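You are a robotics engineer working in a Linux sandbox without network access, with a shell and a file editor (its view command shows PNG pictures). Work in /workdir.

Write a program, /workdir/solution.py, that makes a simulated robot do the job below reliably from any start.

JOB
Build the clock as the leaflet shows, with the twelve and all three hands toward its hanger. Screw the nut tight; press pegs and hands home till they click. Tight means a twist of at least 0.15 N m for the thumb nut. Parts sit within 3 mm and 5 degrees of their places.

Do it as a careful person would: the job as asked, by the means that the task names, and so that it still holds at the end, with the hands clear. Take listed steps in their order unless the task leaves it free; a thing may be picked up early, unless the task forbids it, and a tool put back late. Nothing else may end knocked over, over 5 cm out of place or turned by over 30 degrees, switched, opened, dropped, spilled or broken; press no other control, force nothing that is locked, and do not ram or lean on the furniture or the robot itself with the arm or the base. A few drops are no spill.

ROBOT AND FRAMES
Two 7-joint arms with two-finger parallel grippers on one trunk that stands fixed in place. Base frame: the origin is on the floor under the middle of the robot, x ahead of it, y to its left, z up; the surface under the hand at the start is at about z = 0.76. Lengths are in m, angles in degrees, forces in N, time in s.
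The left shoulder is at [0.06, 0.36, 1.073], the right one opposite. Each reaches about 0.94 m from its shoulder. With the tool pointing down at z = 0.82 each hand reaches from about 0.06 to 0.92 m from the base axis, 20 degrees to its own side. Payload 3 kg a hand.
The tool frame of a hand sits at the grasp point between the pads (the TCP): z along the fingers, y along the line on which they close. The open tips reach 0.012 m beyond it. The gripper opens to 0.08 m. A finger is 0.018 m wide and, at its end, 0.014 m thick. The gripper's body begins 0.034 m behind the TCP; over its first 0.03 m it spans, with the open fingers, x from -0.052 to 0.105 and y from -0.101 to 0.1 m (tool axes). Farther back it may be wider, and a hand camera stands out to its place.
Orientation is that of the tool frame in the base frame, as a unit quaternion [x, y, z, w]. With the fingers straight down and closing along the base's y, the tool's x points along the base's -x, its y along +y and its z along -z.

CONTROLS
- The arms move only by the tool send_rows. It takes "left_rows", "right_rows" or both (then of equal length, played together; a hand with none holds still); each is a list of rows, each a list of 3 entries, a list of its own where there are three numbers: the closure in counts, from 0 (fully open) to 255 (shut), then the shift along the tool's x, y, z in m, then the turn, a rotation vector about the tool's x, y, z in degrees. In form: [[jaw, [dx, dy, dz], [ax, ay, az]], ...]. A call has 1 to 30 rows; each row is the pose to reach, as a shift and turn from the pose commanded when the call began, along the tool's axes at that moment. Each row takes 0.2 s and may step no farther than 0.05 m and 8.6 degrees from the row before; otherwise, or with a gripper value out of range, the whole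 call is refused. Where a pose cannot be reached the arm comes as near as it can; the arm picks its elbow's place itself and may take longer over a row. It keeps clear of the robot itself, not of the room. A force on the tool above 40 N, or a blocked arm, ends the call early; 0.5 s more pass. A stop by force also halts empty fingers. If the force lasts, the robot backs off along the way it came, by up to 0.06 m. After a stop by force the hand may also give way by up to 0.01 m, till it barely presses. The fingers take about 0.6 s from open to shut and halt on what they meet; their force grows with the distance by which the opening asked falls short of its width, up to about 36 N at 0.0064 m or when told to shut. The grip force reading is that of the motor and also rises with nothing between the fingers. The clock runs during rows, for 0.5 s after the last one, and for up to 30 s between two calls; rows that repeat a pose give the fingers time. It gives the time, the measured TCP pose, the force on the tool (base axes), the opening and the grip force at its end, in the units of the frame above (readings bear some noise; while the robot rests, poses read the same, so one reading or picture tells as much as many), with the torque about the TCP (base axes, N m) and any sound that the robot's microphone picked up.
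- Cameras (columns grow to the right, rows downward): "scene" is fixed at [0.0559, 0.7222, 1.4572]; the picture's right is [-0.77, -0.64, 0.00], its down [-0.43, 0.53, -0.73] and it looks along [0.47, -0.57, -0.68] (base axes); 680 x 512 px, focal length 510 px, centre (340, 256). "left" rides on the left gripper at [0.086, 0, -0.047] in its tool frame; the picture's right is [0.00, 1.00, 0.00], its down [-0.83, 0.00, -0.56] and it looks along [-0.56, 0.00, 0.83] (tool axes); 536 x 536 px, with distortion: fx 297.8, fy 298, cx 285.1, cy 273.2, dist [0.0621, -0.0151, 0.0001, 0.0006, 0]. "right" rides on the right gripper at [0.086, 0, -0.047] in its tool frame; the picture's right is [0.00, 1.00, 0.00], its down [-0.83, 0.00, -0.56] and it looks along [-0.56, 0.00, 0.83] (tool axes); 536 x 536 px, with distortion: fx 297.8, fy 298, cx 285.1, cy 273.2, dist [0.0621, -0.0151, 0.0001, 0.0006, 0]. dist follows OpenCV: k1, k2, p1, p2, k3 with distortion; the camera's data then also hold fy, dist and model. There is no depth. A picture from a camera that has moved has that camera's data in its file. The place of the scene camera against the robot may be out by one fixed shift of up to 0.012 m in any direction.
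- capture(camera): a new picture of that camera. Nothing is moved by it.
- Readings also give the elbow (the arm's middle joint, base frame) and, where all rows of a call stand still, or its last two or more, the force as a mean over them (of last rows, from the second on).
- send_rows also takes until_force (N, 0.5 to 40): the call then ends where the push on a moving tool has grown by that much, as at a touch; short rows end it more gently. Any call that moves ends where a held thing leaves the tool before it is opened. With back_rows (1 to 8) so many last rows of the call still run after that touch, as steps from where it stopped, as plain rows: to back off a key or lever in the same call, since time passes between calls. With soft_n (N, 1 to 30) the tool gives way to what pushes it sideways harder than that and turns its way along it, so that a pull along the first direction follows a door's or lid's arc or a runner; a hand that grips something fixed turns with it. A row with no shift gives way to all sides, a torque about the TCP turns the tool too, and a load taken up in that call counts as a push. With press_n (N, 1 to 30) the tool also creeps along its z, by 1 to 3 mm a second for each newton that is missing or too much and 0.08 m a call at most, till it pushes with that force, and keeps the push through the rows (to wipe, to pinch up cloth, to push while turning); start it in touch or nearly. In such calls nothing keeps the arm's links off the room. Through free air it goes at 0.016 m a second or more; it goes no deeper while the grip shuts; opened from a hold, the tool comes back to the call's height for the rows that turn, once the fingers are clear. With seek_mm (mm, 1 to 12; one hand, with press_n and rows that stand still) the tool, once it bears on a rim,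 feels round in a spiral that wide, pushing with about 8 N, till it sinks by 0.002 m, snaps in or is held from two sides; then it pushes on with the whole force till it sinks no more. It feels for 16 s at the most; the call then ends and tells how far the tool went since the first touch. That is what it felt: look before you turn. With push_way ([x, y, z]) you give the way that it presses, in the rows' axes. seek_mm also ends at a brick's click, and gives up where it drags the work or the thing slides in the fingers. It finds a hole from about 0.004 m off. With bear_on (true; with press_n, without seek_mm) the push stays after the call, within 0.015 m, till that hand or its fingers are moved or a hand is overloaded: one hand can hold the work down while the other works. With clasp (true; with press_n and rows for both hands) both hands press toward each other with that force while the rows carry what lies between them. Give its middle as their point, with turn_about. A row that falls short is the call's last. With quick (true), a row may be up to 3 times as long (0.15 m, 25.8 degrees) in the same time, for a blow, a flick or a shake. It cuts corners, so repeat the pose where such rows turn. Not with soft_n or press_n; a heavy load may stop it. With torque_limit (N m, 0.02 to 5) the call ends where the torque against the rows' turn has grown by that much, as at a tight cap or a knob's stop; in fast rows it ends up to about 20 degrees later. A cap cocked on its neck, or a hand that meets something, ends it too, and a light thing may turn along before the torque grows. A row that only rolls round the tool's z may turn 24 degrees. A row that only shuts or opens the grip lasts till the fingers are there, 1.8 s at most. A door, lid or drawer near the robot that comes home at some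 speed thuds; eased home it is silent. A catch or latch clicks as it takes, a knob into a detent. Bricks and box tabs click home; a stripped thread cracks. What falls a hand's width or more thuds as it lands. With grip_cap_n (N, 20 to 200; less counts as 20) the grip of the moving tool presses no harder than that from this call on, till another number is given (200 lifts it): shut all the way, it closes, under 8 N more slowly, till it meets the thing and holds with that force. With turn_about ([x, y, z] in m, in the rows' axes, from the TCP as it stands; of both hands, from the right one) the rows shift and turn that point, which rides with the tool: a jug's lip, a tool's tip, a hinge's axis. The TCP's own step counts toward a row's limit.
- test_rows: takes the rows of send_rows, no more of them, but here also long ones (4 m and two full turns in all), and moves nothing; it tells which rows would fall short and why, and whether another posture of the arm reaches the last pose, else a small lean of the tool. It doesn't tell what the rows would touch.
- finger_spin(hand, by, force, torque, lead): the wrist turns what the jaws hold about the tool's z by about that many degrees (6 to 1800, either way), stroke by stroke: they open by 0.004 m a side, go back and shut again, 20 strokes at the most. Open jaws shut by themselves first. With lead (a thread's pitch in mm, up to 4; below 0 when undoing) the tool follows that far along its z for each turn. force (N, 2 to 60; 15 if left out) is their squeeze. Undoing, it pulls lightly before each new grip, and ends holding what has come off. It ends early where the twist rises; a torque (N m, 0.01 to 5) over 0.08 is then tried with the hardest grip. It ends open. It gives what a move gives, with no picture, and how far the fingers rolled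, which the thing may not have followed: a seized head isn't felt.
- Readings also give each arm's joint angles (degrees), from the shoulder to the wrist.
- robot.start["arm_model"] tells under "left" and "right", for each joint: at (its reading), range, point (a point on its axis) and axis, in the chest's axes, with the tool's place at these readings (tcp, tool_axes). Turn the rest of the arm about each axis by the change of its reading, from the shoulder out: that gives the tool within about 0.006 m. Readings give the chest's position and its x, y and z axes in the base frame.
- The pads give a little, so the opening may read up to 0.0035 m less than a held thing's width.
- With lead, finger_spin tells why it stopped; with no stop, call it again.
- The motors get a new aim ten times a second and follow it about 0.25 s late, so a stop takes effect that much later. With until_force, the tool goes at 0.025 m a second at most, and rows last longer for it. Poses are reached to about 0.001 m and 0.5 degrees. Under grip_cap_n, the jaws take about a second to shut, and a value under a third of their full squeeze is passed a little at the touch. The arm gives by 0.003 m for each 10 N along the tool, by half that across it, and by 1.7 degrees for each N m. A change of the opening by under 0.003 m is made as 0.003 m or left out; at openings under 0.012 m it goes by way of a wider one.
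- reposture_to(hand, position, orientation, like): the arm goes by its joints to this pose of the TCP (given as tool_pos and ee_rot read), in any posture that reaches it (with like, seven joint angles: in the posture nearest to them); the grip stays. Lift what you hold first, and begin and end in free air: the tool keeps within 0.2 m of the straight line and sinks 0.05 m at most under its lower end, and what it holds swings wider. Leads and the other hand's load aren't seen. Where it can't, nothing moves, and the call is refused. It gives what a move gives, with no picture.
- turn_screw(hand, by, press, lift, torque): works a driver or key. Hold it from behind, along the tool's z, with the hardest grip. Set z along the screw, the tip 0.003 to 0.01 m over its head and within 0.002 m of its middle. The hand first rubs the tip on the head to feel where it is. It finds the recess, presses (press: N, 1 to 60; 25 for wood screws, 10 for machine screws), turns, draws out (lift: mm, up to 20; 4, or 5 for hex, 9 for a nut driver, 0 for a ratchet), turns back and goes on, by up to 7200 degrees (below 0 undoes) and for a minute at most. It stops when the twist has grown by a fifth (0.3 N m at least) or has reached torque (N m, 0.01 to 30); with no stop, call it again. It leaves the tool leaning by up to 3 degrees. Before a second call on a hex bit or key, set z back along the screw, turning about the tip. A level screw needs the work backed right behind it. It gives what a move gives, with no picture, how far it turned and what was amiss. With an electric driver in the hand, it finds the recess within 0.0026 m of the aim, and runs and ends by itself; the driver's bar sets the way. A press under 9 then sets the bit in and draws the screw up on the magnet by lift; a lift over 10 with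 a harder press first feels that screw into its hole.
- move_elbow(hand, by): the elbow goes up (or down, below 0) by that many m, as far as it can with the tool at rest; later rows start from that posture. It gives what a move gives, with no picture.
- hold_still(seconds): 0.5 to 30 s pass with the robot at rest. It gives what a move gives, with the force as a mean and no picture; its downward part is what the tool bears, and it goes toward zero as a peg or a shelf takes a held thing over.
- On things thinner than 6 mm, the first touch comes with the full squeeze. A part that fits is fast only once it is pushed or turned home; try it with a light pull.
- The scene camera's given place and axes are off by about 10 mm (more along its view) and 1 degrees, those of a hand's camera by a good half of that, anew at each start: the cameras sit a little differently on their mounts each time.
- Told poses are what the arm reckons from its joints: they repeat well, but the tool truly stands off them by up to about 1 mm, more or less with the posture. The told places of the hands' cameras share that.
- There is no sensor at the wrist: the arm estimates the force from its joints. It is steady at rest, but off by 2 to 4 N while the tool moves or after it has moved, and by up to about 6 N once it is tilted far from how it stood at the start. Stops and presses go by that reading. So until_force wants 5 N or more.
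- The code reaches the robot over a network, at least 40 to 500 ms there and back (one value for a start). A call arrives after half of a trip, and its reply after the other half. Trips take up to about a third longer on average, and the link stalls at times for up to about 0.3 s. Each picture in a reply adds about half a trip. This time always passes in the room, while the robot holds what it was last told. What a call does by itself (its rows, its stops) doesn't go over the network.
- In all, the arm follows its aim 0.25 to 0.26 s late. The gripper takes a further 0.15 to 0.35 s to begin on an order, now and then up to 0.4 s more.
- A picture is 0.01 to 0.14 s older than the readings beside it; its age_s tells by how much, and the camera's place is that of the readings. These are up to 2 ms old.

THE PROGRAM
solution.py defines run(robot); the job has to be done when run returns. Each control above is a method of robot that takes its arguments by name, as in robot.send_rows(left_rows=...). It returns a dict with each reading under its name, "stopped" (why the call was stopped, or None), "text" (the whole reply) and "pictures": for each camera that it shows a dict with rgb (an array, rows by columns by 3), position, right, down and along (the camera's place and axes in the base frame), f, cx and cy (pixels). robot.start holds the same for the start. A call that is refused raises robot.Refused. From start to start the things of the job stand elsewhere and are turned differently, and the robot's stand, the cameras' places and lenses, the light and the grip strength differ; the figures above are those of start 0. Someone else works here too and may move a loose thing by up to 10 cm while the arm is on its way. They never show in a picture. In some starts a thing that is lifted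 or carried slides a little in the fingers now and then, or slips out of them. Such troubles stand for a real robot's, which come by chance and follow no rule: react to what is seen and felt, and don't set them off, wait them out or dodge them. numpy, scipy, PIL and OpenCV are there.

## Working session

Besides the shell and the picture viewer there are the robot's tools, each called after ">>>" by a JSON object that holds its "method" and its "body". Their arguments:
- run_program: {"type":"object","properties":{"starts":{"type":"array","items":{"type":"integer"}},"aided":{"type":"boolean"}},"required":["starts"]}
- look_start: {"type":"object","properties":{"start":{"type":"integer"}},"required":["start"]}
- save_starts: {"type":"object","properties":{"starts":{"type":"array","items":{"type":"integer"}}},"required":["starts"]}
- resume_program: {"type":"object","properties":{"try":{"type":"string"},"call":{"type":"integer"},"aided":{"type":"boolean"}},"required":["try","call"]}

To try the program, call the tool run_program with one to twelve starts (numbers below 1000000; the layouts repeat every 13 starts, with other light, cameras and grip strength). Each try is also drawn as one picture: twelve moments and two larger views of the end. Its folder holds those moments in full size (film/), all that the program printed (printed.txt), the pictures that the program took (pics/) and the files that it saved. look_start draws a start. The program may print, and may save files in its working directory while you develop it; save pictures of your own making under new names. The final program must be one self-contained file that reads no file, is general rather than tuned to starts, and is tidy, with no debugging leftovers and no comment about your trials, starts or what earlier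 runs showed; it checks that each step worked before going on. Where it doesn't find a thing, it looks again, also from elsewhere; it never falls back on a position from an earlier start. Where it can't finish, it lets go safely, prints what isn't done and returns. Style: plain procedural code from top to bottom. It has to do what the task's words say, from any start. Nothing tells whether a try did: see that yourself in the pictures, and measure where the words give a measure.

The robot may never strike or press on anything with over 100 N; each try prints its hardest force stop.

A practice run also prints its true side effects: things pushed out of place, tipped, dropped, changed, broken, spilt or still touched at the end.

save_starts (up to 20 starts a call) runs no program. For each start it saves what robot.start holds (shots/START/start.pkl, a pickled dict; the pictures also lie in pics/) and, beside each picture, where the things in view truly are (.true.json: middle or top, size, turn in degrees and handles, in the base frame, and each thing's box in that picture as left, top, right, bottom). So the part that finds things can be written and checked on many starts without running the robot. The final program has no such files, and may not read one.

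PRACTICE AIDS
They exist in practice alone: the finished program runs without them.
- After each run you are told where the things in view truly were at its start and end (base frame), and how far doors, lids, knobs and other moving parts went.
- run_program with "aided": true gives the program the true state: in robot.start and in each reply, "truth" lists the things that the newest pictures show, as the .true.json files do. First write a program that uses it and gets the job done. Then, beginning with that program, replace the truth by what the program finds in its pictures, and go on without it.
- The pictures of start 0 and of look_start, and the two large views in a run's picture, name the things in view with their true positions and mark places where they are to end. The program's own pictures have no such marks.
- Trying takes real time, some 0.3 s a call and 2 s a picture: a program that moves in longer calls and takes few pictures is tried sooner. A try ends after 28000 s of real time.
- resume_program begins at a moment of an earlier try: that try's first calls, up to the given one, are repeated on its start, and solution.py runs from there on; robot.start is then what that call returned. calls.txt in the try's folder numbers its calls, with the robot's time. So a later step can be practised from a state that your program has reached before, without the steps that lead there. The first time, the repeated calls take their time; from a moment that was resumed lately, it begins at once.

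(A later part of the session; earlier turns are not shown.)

```bash
cd /workdir/dev; cat src/f_grip.py
```

```text
# ---------------------------------------------------------------- choosing a grip

HALF_GRIP = 0.0125      # at this depth the fingers leave half of a hub free for the other hand
STEM_MIDDLE = 0.0085    # from the middle of a peg's head
HEAD_ROOM = 0.0035      # the fingers come down beside a stem this far from its head
AWKWARD = 17            # rather than by a grip of this cost, a part is moved by a shove
# For each yaw of the tool, half the length and half the breadth of the shut finger tips.
SHUT_TIPS = ((0, 0.009, 0.014), (90, 0.014, 0.009), (180, 0.009, 0.014), (270, 0.014, 0.009))


def grips_from_above(part):
    """Grips on a part that stands or lies flat, as (cost, use, axes, point held, width, depths)."""
    name, axis = part['kind'], part['axes'][:, 2]
    kind = KINDS[name]
    square = align(-Z, -np.sign(axis[2]) * axis)
    depths = {'dial': (0.011, 0.012), 'rubber washer': (0.008, 0.0095, 0.0113),
              'brass washer': (0.009, 0.0105, 0.0118)}.get(name, (0.009, 0.0105, 0.012, 0.0135))
    for count in range(24):
        yaw, ready, cost = 15 * count, axis[2] > np.cos(np.radians(9)) or name == 'dial', 0
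        if name in POINTERS:
            # A hub is eight-sided and lies still in the fingers only by its flats.
            from_blade = 22.5 + yaw
            yaw, ready = heading(part['axes'][:, 0]) + from_blade, ready and count % 3 == 0
            cost = 2 * (abs(wrap(from_blade, 180)) > 45) + 0.5 * (abs(wrap(from_blade)) < 90)
        if name in POINTERS and axis[2] < 0 and count % 3 == 0:
            yield cost, 'turn over', square @ attitude(yaw), part['at'], kind['width'], (HALF_GRIP,)
        if 'peg' in name and axis[2] < 0:
            yield 0, 'hand over', square @ attitude(yaw), part['at'] - STEM_MIDDLE * axis, STEM_WIDTH, (0.0095,)
        for pitch in (0, 20, -15, 35):
            yield (cost + abs(pitch) / 15, 'fit' if ready and pitch == 0 else 'shift',
                   square @ attitude(yaw, pitch), part['at'], kind['width'], depths)


def grips_from_the_side(part):
    """Grips on a part whose axis lies level, in the same form."""
    kind, at, axis = KINDS[part['kind']], part['at'], part['axes'][:, 2]
    peg = 'peg' in part['kind']
    depths = (0.0072, 0.0085, 0.0095, 0.0105)
    for yaw in (heading(axis), heading(axis) + 180):
        for pitch in (0, -12, 10, 25):
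            for roll in (0, -12, 12, -22, 22):
                cost, axes = abs(pitch) / 15 + abs(roll) / 10, attitude(yaw, pitch, roll)
                if peg:
                    # The pads' edges hold the stem. The other hand can take a head that points away.
                    stem = at - STEM_MIDDLE * axis - 0.0065 * np.sign(axis @ axes[:, 0]) * axes[:, 0]
                    use = 'hand over' if -16 < peg_lean(axes.T @ axis) < 13 else 'shift'
                    yield cost, use, axes, stem, STEM_WIDTH, depths
                if part['kind'] not in POINTERS:
                    yield cost + 0.5, 'shift', axes, at, kind['width'], (*depths, 0.012, 0.013)
                for skew in (-30, 30) if peg and abs(roll) < 20 else ():
                    yield cost + 4, 'shift', attitude(yaw + skew, pitch, roll), at, 0.0165, (0.0085, 0.012)
            ends = (at - 0.0035 * axis, PEG_LENGTH, (0.0065, 0.009, 0.0115)) if peg else (
                at, kind['height'], (0.0065, 0.009, 0.012, 0.0145))
            for skew in (0, -20, 20) if peg else (0,):
                yield (abs(pitch) / 15 + peg + abs(skew) / 5, 'shift', attitude(yaw + 90 + skew, pitch), *ends)


def peg_lean(axis):
    """The slope of a peg in the tool frame: 0 with its head away from the camera, -90 with it ahead."""
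    return np.degrees(np.arctan2(-axis[2], -axis[0]))


def grip_options(part, shift_only):
    """Every grip on a part, the least awkward first."""
    options = []
    styles = grips_from_above(part) if abs(part['axes'][2, 2]) > 0.75 else grips_from_the_side(part)
    for cost, use, axes, point, width, depths in styles:
        centred = width == STEM_WIDTH or part['kind'] == 'dial'
        slide = HEAD_ROOM * part['axes'][:, 2] * (width == STEM_WIDTH)
        for aside in (0,) if centred else (0, -0.0035, 0.0035, -0.006, 0.006):
            purpose = 'shift' if aside or shift_only else use
            for depth in depths:
                for spare, squeeze in ((0.008, 0), (0.005, 1)):
                    options.append({
                        'cost': (cost + 6 * (purpose == 'shift') + 300 * abs(aside)
                                 + 400 * (depth - depths[0]) + squeeze + (purpose == 'shift' and centred)),
                        'use': purpose, 'axes': axes, 'at': point - axes @ [aside, 0, depth] - slide,
                        'slide': slide, 'width': width, 'opening': width + spare})
    return sorted(options, key=lambda option: option['cost'])


def crowding(points, axes, solids):
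    """A cost for how close these points of the gripper come to other things on their way there."""
    if axes[2, 2] > -0.99:
        points = np.r_[points, points - 0.012 * axes[:, 2], points - 0.03 * axes[:, 2]]
    room, furniture = clearances(points, solids), room_to_furniture(points)
    if room.min() < -0.002 or furniture < FURNITURE_LEEWAY:
        return np.inf
    beside = solids[:, 5] > height_of(points).min()
    return (5000 * max(0, -room.min()) + 500 * max(0, 0.003 - room[beside].min(initial=1))
            + 120 * max(0, 0.025 - furniture))


def solids_near(at, target=None):
    solids = obstacles(target)
    return solids[outline_distance(to_board(at), solids) < 0.14]


def effort(arm, joints):
    """A cost for a posture: far off, stretched out, near a joint's end, or where no way led before."""
    low, high = np.transpose(robot_state['model'][arm]['range'])
    spare = np.minimum(joints - low, high - joints).min()
    blocked = sum(which == arm and norm(level(at - forward(arm, joints)[0])) < 0.1 for which, at in board['blocked'])
    return (np.abs(joints - reading(arm, 'joint angles')).max() / 150 + max(0, 15 - spare) / 10
            + max(0, 120 - joints[3]) / 40 + abs(joints[2]) / 25 + 3 * min(blocked, 3))


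def hold_of(part, grip):
    """How the part will lie in the tool frame once the pads have squared it."""
    at, axes = grip['axes'].T @ (part['at'] - grip['at']), grip['axes'].T @ part['axes']
    axis = axes[:, 2]
    if abs(axis[1]) > 0.7:
        squared = align(axis, np.sign(axis[1]) * Y)
    else:
        squared, at = align(axis, unit(axis * [1, 0, 1])), at * [1, 0, 1]
    lying = align(part['axes'][:, 2], np.sign(part['axes'][2, 2]) * Z if abs(part['axes'][2, 2]) > 0.75
                  else unit(level(part['axes'][:, 2])))
    return {'kind': part['kind'], 'at': at, 'axes': squared @ axes, 'width': grip['width'],
            'resting': lying @ grip['axes']}


def plan_grip(part, goal, shift_only, before=None):
    """The best grip of either arm on a part that is to end at `goal`, or None; ties go to the one before."""
    solids = solids_near(part['at'], part)
    best, postures = {'cost': np.inf}, {}
    for option in grip_options(part, shift_only):
        if option['cost'] >= best['cost']:
            break
        at, axes = option['at'], option['axes']
        swept = np.r_[gripper_points(option['opening']) @ axes.T + at,
                      gripper_points(option['width']) @ axes.T + at + option['slide']]
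        cost = option['cost'] + crowding(swept, axes, solids)
        cost += sum(2.5 for old in board['failed grips'] if alike(option, old, 0.006, 10))
        cost += before is not None and not alike(option, before, np.inf, 10)
        for arm in ARMS if cost < best['cost'] else ():
            key = (arm, axes.tobytes(), option['use'])
            if key not in postures:
                postures[key] = posture_for(arm, at, axes)
                if (postures[key] is None or posture_for(arm, at - 0.05 * axes[:, 2], axes) is None
                        or option['use'] == 'fit' and not plan_placing(arm, hold_of(part, option), goal)):
                    postures[key] = None
            if postures[key] is not None and cost + effort(arm, postures[key]) < best['cost']:
                best = {**option, 'arm': arm, 'cost': cost + effort(arm, postures[key])}
    return best if 'arm' in best else None


def alike(first, second, distance, degrees):
    return (norm(first['at'] - second['at']) < distance
            and norm(rotation_vector(first['axes'] @ second['axes'].T)) < degrees)


def holding_axes(load, yaw):
    """Tool axes that hold the load level, for a hand or the dial with its x at this heading."""
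    axes = align(attitude(0) @ load['axes'][:, 2], Z) @ attitude(0)
    directed = load['kind'] in POINTERS or load['kind'] == 'dial'
    return turn(Z, yaw - directed * heading(axes @ load['axes'][:, 0])) @ axes


def plan_placing(arm, load, goal):
    """Tool axes and a posture that hold the load over its place; None if there are none."""
    name = load['kind']
    directed = name in POINTERS or name == 'dial'
    solids = solids_near(goal)
    hover = goal + 0.04 * Z if 'peg' in name else at_height(goal, SHAFT_TOP + 0.025)
    plans = []
    for yaw in [heading(board['hanger'])] if directed else range(0, 360, 15):
        axes = holding_axes(load, yaw)
        cost = crowding((gripper_points(0.024) - load['at']) @ axes.T + goal, axes, solids) if 'peg' in name else 0
        plans.append((cost, axes))
    best = (np.inf, None, None)
    for cost, axes in sorted(plans, key=lambda plan: plan[0]):
        joints = posture_for(arm, hover - axes @ load['at'], axes) if cost < best[0] else None
        if joints is not None:
            cost += effort(arm, joints) + (abs(joints[6] + 45) / 40 if name == 'nut' else 0)
            best = min(best, (cost, axes, joints), key=lambda plan: plan[0])
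    return best[1:] if best[0] < np.inf else None


# ---------------------------------------------------------------- picking up and putting down

def forget(part):
    parts[:] = [other for other in parts if other is not part]


def find_twelve(dial):
    """Look at the whole dial from one side after another, till no glare hides its flower."""
    for yaw, pitch in ((0, 10), (-60, 10), (60, 10), (-120, 15), (0, 40), (180, 15)):
        poses = [view_pose(dial['at'], 0.22, yaw, pitch)]
        view = look_from('left', poses) or look_from('right', poses)
        dial.update(view and find_dial([view], dial) or {})
        if dial['twelve known']:
            return
    raise Setback('the twelve of the dial does not show')


def look_again_at_dial(dial, views):
    dial.update(find_dial(views, dial))
    if not dial['twelve known']:
        raise Setback('the dial is not where it was')


def look_again(part, views):
    """Bring a part and its neighbours up to date. Views from before it moved are dropped."""
    colour = KINDS[part['kind']]['colour']
    others = [other for other in parts if other is not part and other['kind'] != 'dial']
    for half in (0.025, 0.13):
        found = [each for each in find_parts(views[-1:], [colour], part['at'], half)
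                 if all(norm(each['at'] - other['at']) > 0.009 for other in others)]
        if found:
            break
    else:
        forget(part)
        raise Setback(f'the {part["kind"]} is not where it was')
    newest = min(found, key=lambda each: norm(each['at'] - part['at']))
    both = identify(views, colour, newest['at']) if len(views) > 1 else None
    if not both or both['quality'] < newest['quality'] - 0.15 and norm(newest['at'] - part['at']) > 0.003:
        del views[:-1]
        both = newest
    part.update(both, looks=part.get('looks', 0) + 1)
    for other in others:
        if norm(other['at'] - part['at']) < 0.05 and other['kind'] not in POINTERS:
            again = identify(views, KINDS[other['kind']]['colour'], other['at'])
            if again and again['kind'] == other['kind'] and norm(again['at'] - other['at']) < 0.007:
                other.update(again)


def approach(part, goal, shift_only=False):
    """Look at a part from far and near over its grip, till the plan holds. Returns the grip, or None."""
    if part.get('twelve known') is False:
        find_twelve(part)
    views = []
    grip = plan_grip(part, goal, shift_only)
    for _ in range(6):
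        if not grip or grip['cost'] > AWKWARD and part['kind'] != 'dial' and plan_shove(part):
            return None
        arm, at, axes = grip['arm'], grip['at'], grip['axes']
        steps_back = ((0.06, 0.09), (0.03, 0.11), (0, 0.09), (0, 0.05))
        if part['kind'] == 'dial':
            views, steps_back = [], ((0.09, 0.16), (0.05, 0.16), *steps_back)
        poses = [(at - axes @ [aside, 0, back], axes) for aside, back in steps_back]
        far = look_from(arm, poses) or look_from(arm, poses + [(at + 0.05 * Z, axes)], FURNITURE_LEEWAY)
        if not far:
            raise Setback(f'there is no room to look at the {part["kind"]}')
        views.append(far)
        for near in (False, True):
            if near:
                raised = grip['at'] - 0.07 * grip['axes'][:, 2]
                if norm(level(raised - arms[arm]['at'])) > 0.01:
                    move(arm, raised, grip['axes'], grip['opening'] + 0.012, step=0.03)
                move(arm, grip['at'] - 0.035 * grip['axes'][:, 2], grip['axes'], grip['opening'], until_force=12)
                views.append(look(arm))
            (look_again_at_dial if part['kind'] == 'dial' else look_again)(part, views)
            before, grip = grip, plan_grip(part, goal, shift_only, grip)
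            if not grip or grip['arm'] != arm or not alike(grip, before, 0.012 if near else 0.03, 12 if near else 32):
                break
        else:
            return grip
        if near:
            back_off(arm, 0.04)
    raise Setback(f'the {part["kind"]} does not keep its place')


def fingers_close_on(arm, width):
    """Shut the fingers. Returns whether they meet a thing of this width; the pads give a little."""
    return abs(set_opening(arm, 0) + 0.0012 - width) < 0.0028


def pick_up(part, grip):
    """Go down from the last look, grip the part and lift it."""
    arm, at, axes = grip['arm'], grip['at'], grip['axes']
    move(arm, at - 0.02 * axes[:, 2], axes, grip['opening'], step=0.01)
    blocked = reach_in(arm, at) > 0.002
    held_at = arms[arm]['at'] + grip['slide']
    if grip['slide'].any() and not blocked:
        # Half shut, the fingers go along the stem till their edges lie against the head.
        set_opening(arm, STEM_WIDTH + 0.003)
        move(arm, arms[arm]['at'] + 1.3 * grip['slide'], step=0.002, until_force=6)
    if blocked or not fingers_close_on(arm, grip['width']):
        board['failed grips'].append(grip)
        set_opening(arm, grip['opening'])
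        raise Setback(f'the fingers did not close on the {part["kind"]}')
    arms[arm]['load'] = hold_of(part, {**grip, 'at': held_at})
    forget(part)
    carry(arm, arms[arm]['at'] - 0.04 * axes[:, 2], step=0.02)


def see_load(view):
    """Measure how the part lies in the fingers; it may have slid."""
    load = arms[view['arm']]['load']
    kind = KINDS[load['kind']]
    at, axes = view['at'] + view['axes'] @ load['at'], view['axes'] @ load['axes']
    middle, half, slack = at, reach_of(kind['shape']) + 0.008, [0.0005, 0.0003, 0.001, 0, 2, 0]
    if load['kind'] in POINTERS:
        # One picture does not tell a blade's tilt from its heading, and the heading is what counts.
        middle, half, slack[4:] = at + 0.52 * half * axes[:, 0], 0.55 * half, [0, 5]
    patches = [make_patch(view, middle, kind['colour'], half, 0.0005)]
    at, axes, _ = fit_pose(patches, kind['shape'], at, axes, slack, view['axes'])
    if overlap(patches, kind['shape'], at, axes) > 0.6:
        load.update(at=view['axes'].T @ (at - view['at']), axes=view['axes'].T @ axes)


def free_spots(near, room):
    """Places on the mat with this much room round them, the nearest first; none lately tried."""
    local = grid_points(np.arange(MAT_EDGE + 0.055, 0.09, 0.015), np.arange(-0.16, 0.6, 0.015), [0])
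    local = local[outline_distance(local, obstacles()[2:]).min(1) > room]
    spots = local @ board['axes'].T + board['at']
    for tried in board['tried places'][-3:]:
        spots = spots[norm(level(spots - tried), axis=1) > 0.03]
    return spots[np.argsort(norm(spots - near, axis=1))]


def put_down(arm):
    """Lay the load on a free piece of the mat, the way up that suits the next grip."""
    load = arms[arm]['load']
    name, shape = load['kind'], KINDS[load['kind']]['shape']
    rise = (load['resting'] @ load['axes'])[2, 2]
    topple = rise < -0.75 if 'peg' in name else abs(rise) < 0.75
    opening = 0.045 if topple else load['width'] + 0.01
    outline = np.concatenate(shape) @ load['axes'].T + load['at']
    solids = obstacles()
    room = 0.1 if name == 'dial' else 0.06 if topple else 0.04
    for spot in free_spots(arms[arm]['at'], room)[::3][:25]:
        plans = []
        for spin in range(0, 360, 30):
            axes = turn(Z, spin) @ load['resting']
            lowest = min((outline @ axes[2]).min(), (gripper_points(opening) @ axes[2]).min() - 0.0005)
            at = spot - level(axes @ load['at']) - lowest * Z
            placed = {'kind': name, 'at': at + axes @ load['at'], 'axes': axes @ load['axes']}
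            feet = np.array(part_solids(placed))[:, :2]
            if (outline_distance(feet, solids[2:]).min() < 0.015 or outline_distance(feet, [MAT]).max() > -0.015
                    or crowding(gripper_points(opening) @ axes.T + at + 0.001 * Z, axes, solids) > 1):
                continue
            joints = posture_for(arm, at + 0.04 * Z, axes)
            if joints is not None and posture_for(arm, spot + 0.02 * Z, attitude(0)) is not None:
                stem_away = 'peg' in name and -placed['axes'][:, 2] @ board['axes'][:, 0] > -0.3
                plans.append((effort(arm, joints) + 2 * stem_away, at, axes, joints, placed))
        if plans:
            break
    else:
        raise Setback(f'there is no free place for the {name}')
    _, at, axes, joints, placed = min(plans, key=lambda plan: plan[0])
    travel(arm, joints, axes)
    carry(arm, at + 0.012 * Z, step=0.02)
    # A touch would jolt the mat and could set other pegs rolling.
    carry(arm, at + 0.0015 * Z, step=0.004, until_force=TOUCH)
    let_go(arm, opening)
    if topple:
        placed['at'] = tip_over(arm, placed)
    move(arm, arms[arm]['at'] + 0.05 * Z)
    parts.append(placed)


def let_go(arm, opening):
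    arms[arm]['load'] = None
    set_opening(arm, opening)


def tip_over(arm, part):
    """Push over a part that stands on its rim or on its head. Returns about where it lands."""
    kind, axis, closing = KINDS[part['kind']], part['axes'][:, 2], unit(level(arms[arm]['aim'][:, 1]))
    if 'peg' in part['kind']:
        way, height, half = -np.sign(closing @ board['axes'][:, 0] + 1e-6) * closing, 0.015, STEM_WIDTH / 2
    else:
        way, height, half = -unit(level(axis)), max(kind['height'] + 0.0015, kind['width'] / 2), kind['height'] / 2
    start = at_height(part['at'], height + FINGER_TIP)
    move(arm, start, align(arms[arm]['aim'][:, 2], -Z) @ arms[arm]['aim'])
    sweep = 0.0225 - half + (1.25 if 'peg' in part['kind'] else 0.75) * kind['width']
    move(arm, start + way * sweep, step=0.004, until_force=TOUCH)
    return at_height(part['at'] + way * 0.85 * kind['width'], kind['height'] / 2)


def pushes(part, bearing):
    """Ways to push a part from behind with the shut fingers, as (cost, axes, start, stroke)."""
    way, ground = turn(Z, bearing) @ X, ground_height(part['at'])
    radius = KINDS[part['kind']]['width'] / 2 + 0.004 * ('peg' in part['kind'])
    for yaw, half, broad in SHUT_TIPS:
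        for pitch, roll in ((0, 0), (20, 0), (-15, 0), (0, 20), (0, -20)):
            axes = attitude(bearing + yaw, pitch, roll)
            behind = part['at'] - way * (radius + half + 0.002) - FINGER_TIP * axes[:, 2]
            lowest = (gripper_points(0) @ axes[2]).min()
            for lift, aside, _ in grid_points([0.002, 0.005], [-0.7, 0, 0.7], [0]):
                start = at_height(behind + aside * broad * np.cross(Z, way), ground + lift - lowest)
                yield (abs(pitch) + abs(roll)) / 20 + 200 * lift + 2 * abs(aside), axes, start, 0.037 * way


def rolls(part, bearing):
    """Ways to roll a lying peg, or to upset a standing one, under the shut finger tips; in the same form."""
    way, axis = turn(Z, bearing) @ X, part['axes'][:, 2]
    lies, across = abs(axis[2]) < 0.3, np.cross(Z, way)
    outline = np.concatenate(PEG) @ part['axes'].T + part['at']
    in_hole = height_of(outline).min() < ground_height(part['at']) - 0.004
    if 'peg' not in part['kind'] or in_hole or lies and abs(axis @ way) > 0.45:
        return
    for lean in (0, 14, 27, 38):
        tilt = turn(across, lean)
        onward, up = tilt @ way, tilt @ Z
        top = outline[outline @ up > (outline @ up).max() - 0.001].mean(0)
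        for yaw, half, broad in SHUT_TIPS:
            # The peg stays under the tips for as far as they lap over it.
            for lap, aside, _ in grid_points([0.005, 0.008, 0.012], np.linspace(-0.9, 0.9, 5), [0]):
                start = top + (FINGER_TIP - 0.0018) * up + (half - lap) * onward + aside * broad * across
                stroke = (lap - 0.001 if lies else 0.008) * (way + onward)
                yield (12 - 600 * lap + lean / 30 + abs(aside) + 3 * abs(axis @ way),
                       tilt @ attitude(bearing + yaw), start, stroke)


def plan_shove(part):
    """The best way to shove a part toward open ground, as (arm, axes, start, end); or None."""
    at = part['at']
    before = solids_near(at, part)
    forget(part)
    after = solids_near(at)
    parts.append(part)
    standing = after[after[:, 5] > ground_height(at) + 0.002]
    plans = []
    for bearing in range(0, 360, 15):
        track = to_board(at + np.outer([0.008, 0.016, 0.024, 0.035], turn(Z, bearing) @ X))
        rooms = outline_distance(track, standing).min(1, initial=0.04)
        edge = -outline_distance(track[-1], [TABLE])[0]
        if rooms.min() < 0.005 or edge < 0.03:
            continue
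        for cost, axes, start, stroke in (*pushes(part, bearing), *rolls(part, bearing)):
            points = gripper_points(0) @ axes.T + start
            cost += crowding(points, axes, before) - 150 * min(rooms[-1], edge - 0.02, 0.03)
            if cost < np.inf:
                cost += crowding(np.concatenate([points + stroke * third / 3 for third in (1, 2, 3)]), axes, after)
                plans.append((cost, axes, start, start + stroke))
    for cost, axes, start, end in sorted(plans, key=lambda plan: plan[0])[:100]:
        for arm in sorted(ARMS, key=lambda arm: -SIDE[arm] * at[1]) if cost < np.inf else ():
            if all(posture_for(arm, stop, axes) is not None for stop in (start - 0.05 * axes[:, 2], start, end)):
                return arm, axes, start, end
    return None


def shove(part):
    """Bring a part that the fingers cannot get round to where they can, with the shut finger tips."""
    plan = plan_shove(part)
    part['looks'] = 0
    if not plan:
        raise Setback(f'the {part["kind"]} cannot be gripped where it lies')
    arm, axes, start, end = plan
    above = start - 0.05 * axes[:, 2]
    travel(arm, posture_for(arm, above, axes), axes)
    move(arm, above, axes, 0)
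    move(arm, start - 0.025 * axes[:, 2], step=0.01)
    if reach_in(arm, start) < 0.003:
        move(arm, start)
        move(arm, end, step=0.002, until_force=12)
        part['at'] = part['at'] + 0.7 * level(arms[arm]['at'] - start)
    back_off(arm, 0.05)


def work_free(part):
    """Deal with a part that no grip fits: look at it closely or, if that has been done, shove it."""
    if part['kind'] == 'dial':
        raise Setback('the dial cannot be gripped where it lies')
    if part.get('looks'):
        shove(part)
    else:
        beside = part['at'] + 0.025 * unit(level(part['at'] - board['shaft']))
        look_again(part, [look_at(nearest_arm(beside), beside, 0.18, 30)])


def set_aside(part):
    """Lay a part on a free piece of the mat."""
    grip = approach(part, board['shaft'], shift_only=True)
    if grip:
        pick_up(part, grip)
        put_down(grip['arm'])
    else:
        work_free(part)


def taking_pose(giver):
    """The tool pose in which the other hand takes the load.

    It takes a peg by the head, from the side, and anything else face to face.
    """
    state = arms[giver]
    load = state['load']
    if 'peg' in load['kind']:
        along = -load['axes'][:, 2]
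        closing = unit(along * along[1] - Y)
        at, axes = load['at'] - 0.009 * along, np.c_[np.cross(closing, along), closing, along]
    else:
        at, axes = np.array([load['at'][0], 0, 2 * FINGER_TIP + 0.0008]), turn(X, 180)
    return at, axes


def hand_over(giver):
    """Pass the load to the other hand: a peg to be held by its head, another part turned over."""
    taker, load = OTHER[giver], arms[giver]['load']
    name, width = load['kind'], KINDS[load['kind']]['width']
    yaw = heading(board['axes'][:, 0]) - 90 * SIDE[giver]
    lean = peg_lean(load['axes'][:, 2]) if 'peg' in name else -90
    meeting = from_board(0, -0.035, 0.1) if lean > -45 else from_board(0, 0.04, 0.16)
    axes = attitude(yaw, lean / 2 - 45)
    offset, relative = taking_pose(giver)
    waiting = meeting + axes @ (offset - 0.085 * relative[:, 2])
    postures = [posture_for(arm, at, way, (-20, 0, -40))
                for arm, at, way in ((giver, meeting, axes), (taker, waiting, axes @ relative))]
    if any(joints is None for joints in postures):
        raise Setback('the hands cannot meet over the tray')
    travel(giver, postures[0], axes)
    travel(taker, postures[1], axes @ relative, company=True)
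    see_load(look(giver))
    offset, relative = taking_pose(giver)
    at, axes = arms[giver]['at'] + arms[giver]['axes'] @ offset, arms[giver]['axes'] @ relative
    move(taker, at - 0.04 * axes[:, 2], axes, width + 0.012)
    look(taker)
    move(taker, at - 0.025 * axes[:, 2])
    missing = reach_in(taker, at)
    if missing:
        back_off(taker, 0.0008)
    if missing > 0.0025 or not fingers_close_on(taker, width):
        set_opening(taker, width + 0.012)
        check_load(back_off(taker, 0.07))
        raise Setback(f'the {taker} hand could not take the {name}')
    let_go(giver, load['width'] + 0.014)
    arms[taker]['load'] = {'kind': name, 'at': relative.T @ (load['at'] - offset), 'width': width,
                           'axes': relative.T @ load['axes'], 'resting': attitude(0)}
    carry(taker, at - 0.07 * axes[:, 2], step=0.025)
    return taker


def next_candidate(name):
    """The handiest part of this kind, or else one that looks much like it and is least examined."""
    for closely in (False, True, None):
        same = [part for part in parts if part['kind'] == name]
        similar = [part for part in parts if part['kind'] == LOOK_ALIKES.get(name) and part.get('looks', 0) < 2]
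        if same or similar:
            return max(same, key=handiness) if same else min(similar, key=lambda part: part['quality'])
        if closely is not None:
            list_parts(look_over(closely))
    raise Setback(f'no {name} is in sight')


def fetch(name, goal):
    """Get a part of this kind into the fingers, the right way up. Returns the arm."""
    for _ in range(9):
        part = next_candidate(name)
        board['tried places'].append(part['at'])
        elsewhere = [old for old in board['failed grips'] if norm(level(old['at'] - part['at'])) > 0.025]
        stubborn = len(board['failed grips']) - len(elsewhere) > 2 and plan_shove(part)
        grip = None if stubborn else approach(part, goal)
        if not grip:
            board['failed grips'] = elsewhere
            work_free(part)
            continue
        if part['kind'] != name:
            back_off(grip['arm'], 0.04)
            continue
        pick_up(part, grip)
        if grip['use'] == 'fit':
            return grip['arm']
        if grip['use'] == 'hand over':
            return hand_over(grip['arm'])
        put_down(hand_over(grip['arm']) if grip['use'] == 'turn over' else grip['arm'])
    raise Setback(f'the {name} does not come to lie the right way up')


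def handiness(part):
    """Higher for a part that has dropped on the dial, stands upright, lies free and is untried."""
    others = [norm(other['at'] - part['at']) for other in parts if other is not part]
    visits = sum(norm(spot - part['at']) < 0.008 for spot in board['tried places'])
    return (4 * (height_of(part['at']) > DIAL_FACE) + (part['axes'][2, 2] > 0.9) / 2 + 10 * min([0.05] + others)
            + 2 * part.get('quality', 2) - visits)
```

```bash
cd /workdir/dev; cat src/g_steps.py
```

```text
# ---------------------------------------------------------------- parts that go on the shaft

LOWEST_OVER_SHAFT = 0.052       # lower than this, the TCP brings the palm onto the shaft's tip
PRESS = 22
NUT_TORQUE, THREAD_PITCH = 0.22, 0.75       # in N m and mm
NUT_DEPTH = 0.011               # how far beyond the TCP the nut is held on the shaft


def views_of_clock(arm):
    """A slanting and a steep picture of the shaft by an empty hand, which stays over it."""
    over = at_height(board['shaft'], SHAFT_TOP + 0.035)
    present = heading(-arms[arm]['aim'][:, 0])
    slanting = look_from(arm, [(over, attitude(present + extra)) for extra in (0, 30, -30, 60, -60, 90, -90, 180)])
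    if not slanting:
        raise Setback(f'the {arm} hand cannot look at the clock')
    move(arm, over - arms[arm]['aim'] @ [0.05, 0, 0.03])
    return [slanting, look(arm)]


def darker_disc(view, centre):
    """How sharply the rubber washer's rim shows round a point, black on black as it is."""
    ways = np.array([turn(Z, bearing) @ X for bearing in range(0, 360, 6)])
    colours, _ = sample(view, centre + ways[:, None] * np.array([[0.0075], [0.011], [0.015], [0.0185]]))
    steps = np.diff(np.log(colours.sum(-1) + 10))
    return np.median(steps[:, 1] - (steps[:, 0] + steps[:, 2]) / 2)


def seen_on_shaft(name, views):
    """The pose in which a part sits on the shaft, home or not; None if it is not there."""
    kind, shaft = KINDS[name], board['shaft']
    if name == 'dial':
        pose = dial_on_shaft(views)
        return pose if pose and norm(level(pose[0] - shaft)) < 0.005 else None
    if name == 'rubber washer':
        centre = shaft + SEATS[name] * Z
        return (centre, np.eye(3)) if sum(darker_disc(view, centre) for view in views) > 0.07 else None
    shape, pointer = kind['shape'], name in POINTERS
    fits = []
    for step in (0.001, 0.0005):
        patches = [make_patch(view, shaft + SEATS[name] * Z, kind['colour'], reach_of(shape) + 0.02, step)
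                   for view in views]
        for patch in patches:
            if not pointer:
                screen_off(patch, [lathe((4, 47), (4, 59), (2, 83))], shaft, np.eye(3))
            for other in POINTERS[:POINTERS.index(name)] if pointer else ():
                if KINDS[other]['colour'] == kind['colour']:
                    screen_off(patch, KINDS[other]['shape'], *board['fitted'][other])
        starts = fits or [(shaft + height * Z, turn(Z, yaw)) for yaw in range(0, 360, 4 if pointer else 360)
                          for height in np.arange(SEATS[name], SEATS[name] + 0.017, 0.004)]
        start = min(starts, key=lambda pose: np.sum(mismatch(patches, shape, *pose) ** 2))
        fits = [fit_pose(patches, shape, *start, [0.0003, 0.0003, 0.005, 2, 2, 10 * pointer])[:2]]
    high_enough = height_of(fits[0][0]) > SEATS[name] - 0.0035
    return fits[0] if high_enough and overlap(patches, shape, *fits[0]) > 0.5 else None


def see_held_dial(view):
    load = arms[view['arm']]['load']
    face = view['at'] + view['axes'] @ load['at'] - 0.005 * Z
    axes = turn(Z, heading(view['axes'] @ load['axes'][:, 0]))
    face, axes, _, count = fit_holes([view], DIAL_HOLES, face, axes, [0.002, 0.001, 0.001, 0, 0, 10], (0.016, 0.003))
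    if count >= 3:
        load.update(at=view['axes'].T @ (face + 0.005 * Z - view['at']), axes=view['axes'].T @ axes)


def load_height(arm):
    return height_of(arms[arm]['at'] + arms[arm]['axes'] @ arms[arm]['load']['at'])


def feel_in(arm, force, width):
    """Press down and feel round for the hole."""
    check_load(stand(arm, 3, press_n=force, seek_mm=width))


def hold_over_shaft(arm, gap):
    """Bring the load this far over the shaft's tip; the dial and the hands face the hanger."""
    load, axes = arms[arm]['load'], arms[arm]['aim']
    if load['kind'] == 'dial' or load['kind'] in POINTERS:
        axes = turn(Z, heading(board['hanger']) - heading(axes @ load['axes'][:, 0])) @ axes
    underside = np.concatenate(KINDS[load['kind']]['shape'])[:, 2].min()
    at = at_height(board['shaft'], SHAFT_TOP + gap - underside) - axes @ load['at']
    carry(arm, at, axes=axes, step=0.01 + gap)


def lower_onto_shaft(arm, height):
    """Thread the load on the shaft and bring its middle down to about this height."""
    load = arms[arm]['load']
    name = load['kind']
    plan = plan_placing(arm, load, board['shaft'])
    if not plan:
        raise Setback(f'the {arm} hand cannot bring the {name} to the shaft')
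    axes = plan[0]
    travel(arm, plan[1], axes)
    near = look(arm)
    if name == 'dial':
        see_held_dial(near)
    else:
        see_load(near)
        carry(arm, arms[arm]['at'] - axes @ [0.045, 0, 0.01])
        views = [near, look(arm)]
        if not (locate_shaft(views) or locate_shaft(views, 0.015)):
            raise Setback('the shaft is not where it was')
    hold_over_shaft(arm, 0.02)
    if name in POINTERS:
        see_load(look(arm))
    hold_over_shaft(arm, 0.003)
    offset = arms[arm]['aim'] @ load['at']
    height = max(height, LOWEST_OVER_SHAFT + offset[2])
    if name == 'brass washer':
        height = max(height, DIAL_HUB_TOP + FINGER_TIP + 0.0015 + offset[2])
    for _ in range(3):
        carry(arm, at_height(arms[arm]['at'], height - offset[2]), step=0.003, until_force=6)
        if load_height(arm) < height + 0.003:
            return
        if name == 'dial' or name in POINTERS:
            feel_in(arm, 9, 2)
        else:
            nudge(arm)
    if load_height(arm) > height + 0.003:
        raise Setback(f'the {name} does not go down the shaft')


def nudge(arm):
    """Work a washer or the nut past a step of the shaft, on which it rests off centre."""
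    start = arms[arm]['at']
    for yaw in (0, 180, 90, 270):
        aside = start + turn(Z, yaw) @ arms[arm]['aim'][:, 0] * 0.0012
        carry(arm, aside + 0.002 * Z)
        if not carry(arm, aside - 0.004 * Z, step=0.002, until_force=6)['stopped']:
            return


def leave_shaft(arm):
    let_go(arm, float(reading(arm, 'finger_gap')) + 0.014)
    move(arm, at_height(arms[arm]['at'], SHAFT_TOP + 0.035), step=0.02)


def inspect_shaft(name, arm):
    """Look at the clock. Returns the part's pose on the shaft, or None."""
    views = views_of_clock(arm)
    if KINDS[name]['colour'] != 'gold':
        locate_shaft(views)
    return seen_on_shaft(name, views)


def find_on_shaft(name, arm):
    pose = inspect_shaft(name, arm)
    if not pose:
        raise Setback(f'the {name} is not on the shaft')
    return pose


def bring_to_shaft(name, height, again):
    """Fetch a part and thread it on, unless it has landed there before. Returns the arm."""
    if again:
        arm = board['last arm']
        if inspect_shaft(name, arm):
            return arm
    arm = board['last arm'] = fetch(name, board['shaft'])
    lower_onto_shaft(arm, height)
    return arm


def close_on_shaft(arm, at, opening, yaws):
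    """Bring the open fingers down round a part on the shaft, to a TCP position."""
    present = heading(-arms[arm]['aim'][:, 0])
    over = at_height(at, SHAFT_TOP + 0.03)
    set_opening(arm, opening)
    if not look_from(arm, [(over, attitude(yaw)) for yaw in sorted(yaws, key=lambda yaw: abs(wrap(yaw - present)))]):
        raise Setback(f'the {arm} hand cannot reach the shaft')
    move(arm, over)
    move(arm, at, step=0.004, until_force=TOUCH)


def press_from_above(arm, top, opening, yaws):
    """Push a part home with the finger tips. Returns whether it clicked."""
    clicks = robot_state['clicks']
    close_on_shaft(arm, top + (FINGER_TIP - 0.001) * Z, opening, yaws)
    if robot_state['clicks'] == clicks:
        stand(arm, 8, press_n=PRESS + 6)
    move(arm, at_height(arms[arm]['at'], SHAFT_TOP + 0.035), step=0.02)
    return robot_state['clicks'] > clicks


def turn_to_hanger(arm, name, pose):
    """Grip the dial or a hand that sits loose on the shaft and turn it toward the hanger."""
    at, axes = pose
    error = wrap(heading(board['hanger']) - heading(axes[:, 0]))
    yaws = range(0, 360, 15) if name == 'dial' else heading(axes[:, 0]) + np.array([22.5, -22.5, 157.5, -157.5])
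    grip = at_height(board['shaft'], height_of(at) + 0.011)
    yaws = [yaw for yaw in yaws if posture_for(arm, grip, attitude(yaw + error)) is not None]
    close_on_shaft(arm, grip, KINDS[name]['width'] + 0.012, yaws)
    if fingers_close_on(arm, KINDS[name]['width']):
        move(arm, arms[arm]['at'], turn(Z, error) @ arms[arm]['aim'], torque_limit=0.3)
    leave_shaft(arm)


def off_hanger(pose):
    return abs(wrap(heading(pose[1][:, 0]) - heading(board['hanger'])))


def fit_washer(name, again):
    arm = bring_to_shaft(name, SEATS[name] + 0.003, again)
    if arms[arm]['load']:
        leave_shaft(arm)
    board['fitted'][name] = find_on_shaft(name, arm)


def fit_dial(name, again):
    lies_loose = any(part['kind'] == name for part in parts)
    arm = bring_to_shaft(name, SEATS[name] - 0.0005, again and not lies_loose)
    if arms[arm]['load']:
        leave_shaft(arm)
    for _ in range(4):
        pose = seen_on_shaft(name, views_of_clock(arm))
        if not pose:
            raise Setback('the dial is not on the shaft')
        if height_of(pose[0]) > SEATS[name] + 0.002:
            press_from_above(arm, pose[0] + 0.005 * Z, 0.016, range(0, 360, 30))
        elif off_hanger(pose) > 1.5:
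            turn_to_hanger(arm, name, pose)
        else:
            board['fitted'][name] = pose
            board.update(face=pose[0] - 0.005 * Z, twelve=heading(pose[1][:, 0]))
            return
    raise Setback('the dial does not sit as it should')


def spin_tight(arm):
    """Spin the nut down its thread. Returns whether it came tight."""
    for depth in (0.0125, 0.0115, 0.0105, 0.0105, 0.0105):
        reply = call('finger_spin', hand=arm, by=1800, lead=THREAD_PITCH, torque=NUT_TORQUE)
        adopt_pose(arm)
        arms[arm]['aim'] = arms[arm]['axes']
        if 'torque asked' in (reply['stopped'] or ''):
            return True
        # The finger tips must stay clear of the dial's hub, or they would turn it.
        move(arm, at_height(board['shaft'], SEATS['nut'] + depth), step=0.003, until_force=TOUCH)
    return False


def close_on_nut(arm, depth):
    """Bring the open fingers round the nut, with its middle this far beyond the TCP."""
    seen = height_of(find_on_shaft('nut', arm)[0])
    # Amid the other brass the nut looks a little higher than it is.
    at = at_height(board['shaft'], SEATS['nut'] if seen < THREAD_TOP + 0.002 else THREAD_TOP + 0.0045)
    close_on_shaft(arm, at + depth * Z, 0.036, range(0, 360, 15))
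    return at


def turn_nut_over(arm):
    """Lift a nut that does not bite off the shaft and lay it down the other way up."""
    nut, width = {'kind': 'nut', 'at': close_on_nut(arm, HALF_GRIP), 'axes': np.eye(3)}, KINDS['nut']['width']
    if not fingers_close_on(arm, width):
        raise Setback('the fingers did not close on the nut')
    arms[arm]['load'] = hold_of(nut, {'at': arms[arm]['at'], 'axes': arms[arm]['aim'], 'width': width})
    if carry(arm, at_height(arms[arm]['at'], SHAFT_TOP + 0.045), step=0.005, until_force=5)['stopped']:
        leave_shaft(arm)
        raise Setback('the nut does not come off')
    put_down(hand_over(arm))


def measure_clock(arm):
    """Look at the dial and the hanger together. Returns the dial's pose."""
    for distance, pitch in ((0.23, 25), (0.2, 10)):
        view = look_at(arm, board['face'] + 0.03 * board['hanger'], distance, pitch)
        pose = dial_on_shaft([view])
        if pose:
            board['shaft'] = at_height(pose[0], 0)
            board.update(face=at_height(pose[0], DIAL_FACE), twelve=heading(pose[1][:, 0]))
            if locate_hanger(view):
                return pose
    raise Setback('the dial and its hanger are not in sight')


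def screw_nut(name, again):
    arm = bring_to_shaft(name, THREAD_TOP - 0.001, again)
    if not arms[arm]['load']:
        close_on_nut(arm, NUT_DEPTH)
    arms[arm]['load'] = None
    tight = spin_tight(arm)
    leave_shaft(arm)
    if not tight:
        turn_nut_over(arm)
        raise Setback('the nut did not come tight')
    pose = find_on_shaft(name, arm)
    if off_hanger(measure_clock(arm)) > 3:
        close_on_nut(arm, NUT_DEPTH)
        call('finger_spin', hand=arm, by=-180, lead=-THREAD_PITCH, force=60, torque=4 * NUT_TORQUE)
        adopt_pose(arm)
        leave_shaft(arm)
        turn_to_hanger(arm, 'dial', measure_clock(arm))
        raise Setback('the dial turned with the nut')
    board['fitted'][name] = pose


def press_hand(name, again):
    clicks = board.setdefault(f'clicks before {name}', robot_state['clicks'])
    arm = bring_to_shaft(name, SEATS[name] + 0.001, again)
    load = arms[arm]['load']
    if load:
        if robot_state['clicks'] == clicks:
            check_load(stand(arm, 8, press_n=PRESS))
        leave_shaft(arm)
    for leeway in (1.5, 2, 2.5, 3, 3):
        pose = find_on_shaft(name, arm)
        if robot_state['clicks'] > clicks:
            board['fitted'][name] = pose
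            if off_hanger(pose) > 5:
                print(f'The {name} is fast, but {off_hanger(pose):.0f} degrees off the hanger.')
            return
        if off_hanger(pose) > leeway:
            turn_to_hanger(arm, name, pose)
        else:
            top = at_height(board['shaft'], SEATS[name] + KINDS[name]['height'] / 2)
            press_from_above(arm, top, 0 if name == 'second hand' else 0.008, range(0, 360, 30))
    raise Setback(f'the {name} does not click home')


# ---------------------------------------------------------------- the hour pegs

def track_dial(view):
    """Follow the dial by its open holes; the case has a little play between its chocks."""
    open_holes = DIAL_HOLES[[hour % 12 for hour in range(1, 13) if hour not in board['pegs']]]
    face, axes, _, count = fit_holes([view], open_holes, board['face'], turn(Z, board['twelve']),
                                     [0.003, 0.003, 0, 0, 0, 1], (0.009, 0.002))
    if count:
        board['shaft'] = board['shaft'] + level(face - board['face'])
        board['hanger'] = turn(Z, heading(axes[:, 0]) - board['twelve']) @ board['hanger']
        board['face'], board['twelve'] = face, heading(axes[:, 0])


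def peg_stands(arm, hour):
    """Look whether a peg of the right colour stands upright in this hour's hole."""
    view = look_at(arm, hole_at(hour) + 0.006 * Z, 0.15, 25)
    track_dial(view)
    head = hole_at(hour) + 0.006 * Z
    patches = [make_patch(view, head, KINDS[peg_kind(hour)]['colour'], 0.018, 0.0005)]
    at, axes, _ = fit_pose(patches, [PEG_CAP], head, np.eye(3), [0.003, 0.003, 0.002, 0, 0, 0])
    return overlap(patches, [PEG_CAP], at, axes) > 0.6 and norm(level(at - head)) < 0.0025


def tip_of_peg(arm):
    load = arms[arm]['load']
    return load['at'] - PEG_TIP * load['axes'][:, 2]


def touch_with_peg(arm, spot):
    """Set the held peg upright with its tip on a place of the dial. Returns how high the tool stands."""
    if height_of(arms[arm]['at']) < DIAL_FACE + 0.03:
        carry(arm, arms[arm]['at'] + 0.0045 * Z)
        adopt_pose(arm)
    axes = align(arms[arm]['aim'] @ arms[arm]['load']['axes'][:, 2], Z) @ arms[arm]['aim']
    carry(arm, spot + 0.003 * Z - axes @ tip_of_peg(arm), axes=axes, step=0.015)
    press_peg(arm, 4, press_n=TOUCH, bear_on=True)
    return arms[arm]['at'][2]


def press_peg(arm, rows, **limits):
    check_load(stand(arm, rows, push_way=(-arms[arm]['aim'][2]).tolist(), **limits))


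def see_tip(view):
    """Measure how the peg stands in the fingers, while its tip is known to rest on the dial."""
    load = arms[view['arm']]['load']
    tip = view['at'] + view['axes'] @ tip_of_peg(view['arm'])
    if tip[2] > board['face'][2] + 0.004:
        raise Setback('something lies in the way of the peg')
    head = at_height(view['at'] + view['axes'] @ load['at'], height_of(board['face']) + PEG_TIP)
    frame = turn(Z, heading(view['axes'][:, 0]))
    shape = [piece + PEG_TIP * Z for piece in PEG]
    patches = [make_patch(view, head - 0.005 * Z, 'not white', 0.015, 0.0003)]
    # Only the stem and the shoulder stand clear against the dial.
    for layer in ('seen', 'mask'):
        patches[0][layer][55:] = 0
    fits = []
    for tilt in (-24, -12, 0, 12, 24):
        axes = turn(frame[:, 1], tilt) @ view['axes'] @ load['axes']
        tip = at_height(head - PEG_TIP * axes[:, 2], height_of(board['face']))
        fits.append(fit_pose(patches, shape, tip, axes, [0.004, 0.0005, 0, 0, 10, 0], frame))
    tip, axes, _ = min(fits, key=lambda fit: fit[2])
    if overlap(patches, shape, tip, axes) > 0.7:
        load.update(at=view['axes'].T @ (tip + PEG_TIP * axes[:, 2] - view['at']), axes=view['axes'].T @ axes)


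def insert_peg(arm, hour):
    """Set the tip down behind the hole, look at both, find the hole's mouth by touch and press."""
    load = arms[arm]['load']
    plan = plan_placing(arm, load, hole_at(hour) + 0.006 * Z)
    if not plan:
        raise Setback(f'the {arm} hand cannot bring the peg to the hole of the {hour}')
    axes, joints = plan
    travel(arm, joints, axes)
    view = look(arm)
    see_load(view)
    track_dial(view)
    for _ in range(3):
        beside = touch_with_peg(arm, hole_at(hour) - 0.011 * level(axes[:, 0]))
        view = look(arm)
        track_dial(view)
        see_tip(view)
        if angle_between(load['axes'][:, 2], -Z) > 18:
            raise Setback('the peg sits askew in the fingers')
        if angle_between(arms[arm]['aim'] @ load['axes'][:, 2], Z) < 4:
            break
    hole = next((spot for spot in dark_spots(view, hole_at(hour), np.eye(3), 0.009)
                 if norm(spot - hole_at(hour)) < 0.002), hole_at(hour))
    if any(touch_with_peg(arm, hole + level(axes @ [x + 0.3, y, 0]) / 1000) < beside - 0.0008
           for x, y in ((0, 0), (1.2, 0), (-1.2, 0), (0, 1.2), (0, -1.2), (2.4, 0), (-2.4, 0), (0, 0))):
        press_peg(arm, 8, press_n=PRESS)
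    else:
        press_peg(arm, 3, press_n=PRESS, seek_mm=2)
    let_go(arm, 0.024)
    move(arm, at_height(arms[arm]['at'], DIAL_FACE + 0.055), step=0.025)


def set_peg(hour, again):
    name, hole = peg_kind(hour), hole_at(hour)
    clicks = board.setdefault(f'clicks before {hour}', robot_state['clicks'])
    if robot_state['clicks'] == clicks and not (again and peg_stands(board['last arm'], hour)):
        for part in [part for part in parts if part['kind'] != name and norm(part['at'] - hole) < 0.03]:
            set_aside(part)
        board['last arm'] = fetch(name, hole + 0.006 * Z)
        insert_peg(board['last arm'], hour)
    for _ in range(3):
        if robot_state['clicks'] > clicks:
            board['pegs'].append(hour)
            parts[:] = [part for part in parts if could_be_loose(part['at'])]
            return
        if not peg_stands(board['last arm'], hour):
            raise Setback(f'the {name} does not stand in the hole of the {hour}')
        yaws = heading(hole - board['face']) + np.array([0, 180, 30, -30, 150, -150])
        press_from_above(board['last arm'], hole_at(hour) + 0.012 * Z, 0, yaws)
    raise Setback(f'the peg of the {hour} does not click')


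def room_to_roll(part):
    """How far a peg on its side can roll before it goes over the front edge that it lies on."""
    x, _, height = to_board(part['at'])
    if 'peg' not in part['kind'] or height > TRAY_TOP:
        return np.inf
    edge = MAT_EDGE if height > 0.003 else TABLE_EDGE
    return (x - edge) / max(norm(part['axes'][1:, 2]), 0.3)


def secure_edge_pegs(_, again):
    """Lay the pegs that could roll off the table's front edge farther in."""
    for _ in range(4):
        part = min(parts, key=room_to_roll)
        if room_to_roll(part) > 0.008:
            return
        set_aside(part)


# ---------------------------------------------------------------- the job

ATTEMPTS = 8


def start_up(robot):
    start = robot.start
    robot_state.update(robot=robot, readings=dict(start), model=start['arm_model'], clicks=0,
                       chest_at=np.array(start['chest position']), chest_axes=np.transpose(start['chest axes']))
    parts.clear()
    board.clear()
    board.update({'fitted': {}, 'pegs': [], 'failed grips': [], 'tried places': [], 'blocked': [],
                  'last arm': 'right'})
    for arm in ARMS:
        at, axes = tool_pose(arm)
        arms[arm] = {'at': at, 'axes': axes, 'aim': axes, 'jaw': 0, 'load': None,
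                     'mount': axes.T @ told_axes(start['pictures'][arm]), 'calibration': np.zeros(6),
                     'offset': np.zeros(3), 'balance': np.ones(3, np.float32)}


def take_stock(_, again):
    """Find the board, set up both cameras, and find the clock and its loose parts."""
    find_board()
    for arm in ARMS:
        calibrate(arm)
    views = look_over()
    near_shaft = sorted(views, key=lambda view: norm(camera_pose(view)[0] - board['shaft']))[:3]
    if not locate_shaft(near_shaft, 0.02):
        raise Setback('the shaft is not in sight')
    if not any(locate_hanger(view) for view in near_shaft):
        raise Setback('the hanger is not in sight')
    list_parts(views)


def clear_hands():
    """Lift both hands off the work and lay down whatever they hold."""
    for arm in ARMS:
        if 'at' in board and height_of(arms[arm]['at']) < SHAFT_TOP + 0.02:
            if not arms[arm]['load']:
                set_opening(arm, min(float(reading(arm, 'finger_gap')) + 0.008, FULL_OPENING))
            check_load(back_off(arm, min(0.07, SHAFT_TOP + 0.03 - height_of(arms[arm]['at']))))
        if arms[arm]['load']:
            put_down(arm)


def draw_back(_, again):
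    clear_hands()
    for arm in ARMS:
        if not any(step_aside(arm, rest) for rest in rest_postures(arm)):
            move(arm, arms[arm]['at'] + 0.1 * Z)


def attempt(step, subject):
    """Do a step; after a setback clear the hands, look everything over and try again."""
    for count in range(ATTEMPTS):
        try:
            if count:
                clear_hands()
            if count and step not in (take_stock, draw_back):
                list_parts(look_over())
            step(subject, count > 0)
            return True
        except (Setback, ArithmeticError, LookupError, TypeError, ValueError, cv2.error) as trouble:
            print(f'Setback: {trouble}.')
    return False


def run(robot):
    start_up(robot)
    steps = [('finding the parts', take_stock, None), ('securing the pegs at the edge', secure_edge_pegs, None),
             ('rubber washer', fit_washer, 'rubber washer'), ('dial', fit_dial, 'dial'),
             ('brass washer', fit_washer, 'brass washer'), ('nut', screw_nut, 'nut')]
    steps += [(f'peg {hour}', set_peg, hour) for hour in (12, 3, 6, 9, 1, 2, 4, 5, 7, 8, 10, 11)]
    steps += [(name, press_hand, name) for name in POINTERS]
    while steps and attempt(*steps[0][1:]):
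        steps.pop(0)
    attempt(draw_back, None)
    print('Not done: ' + ', '.join(step[0] for step in steps) + '.' if steps else 'The clock is built.')
```

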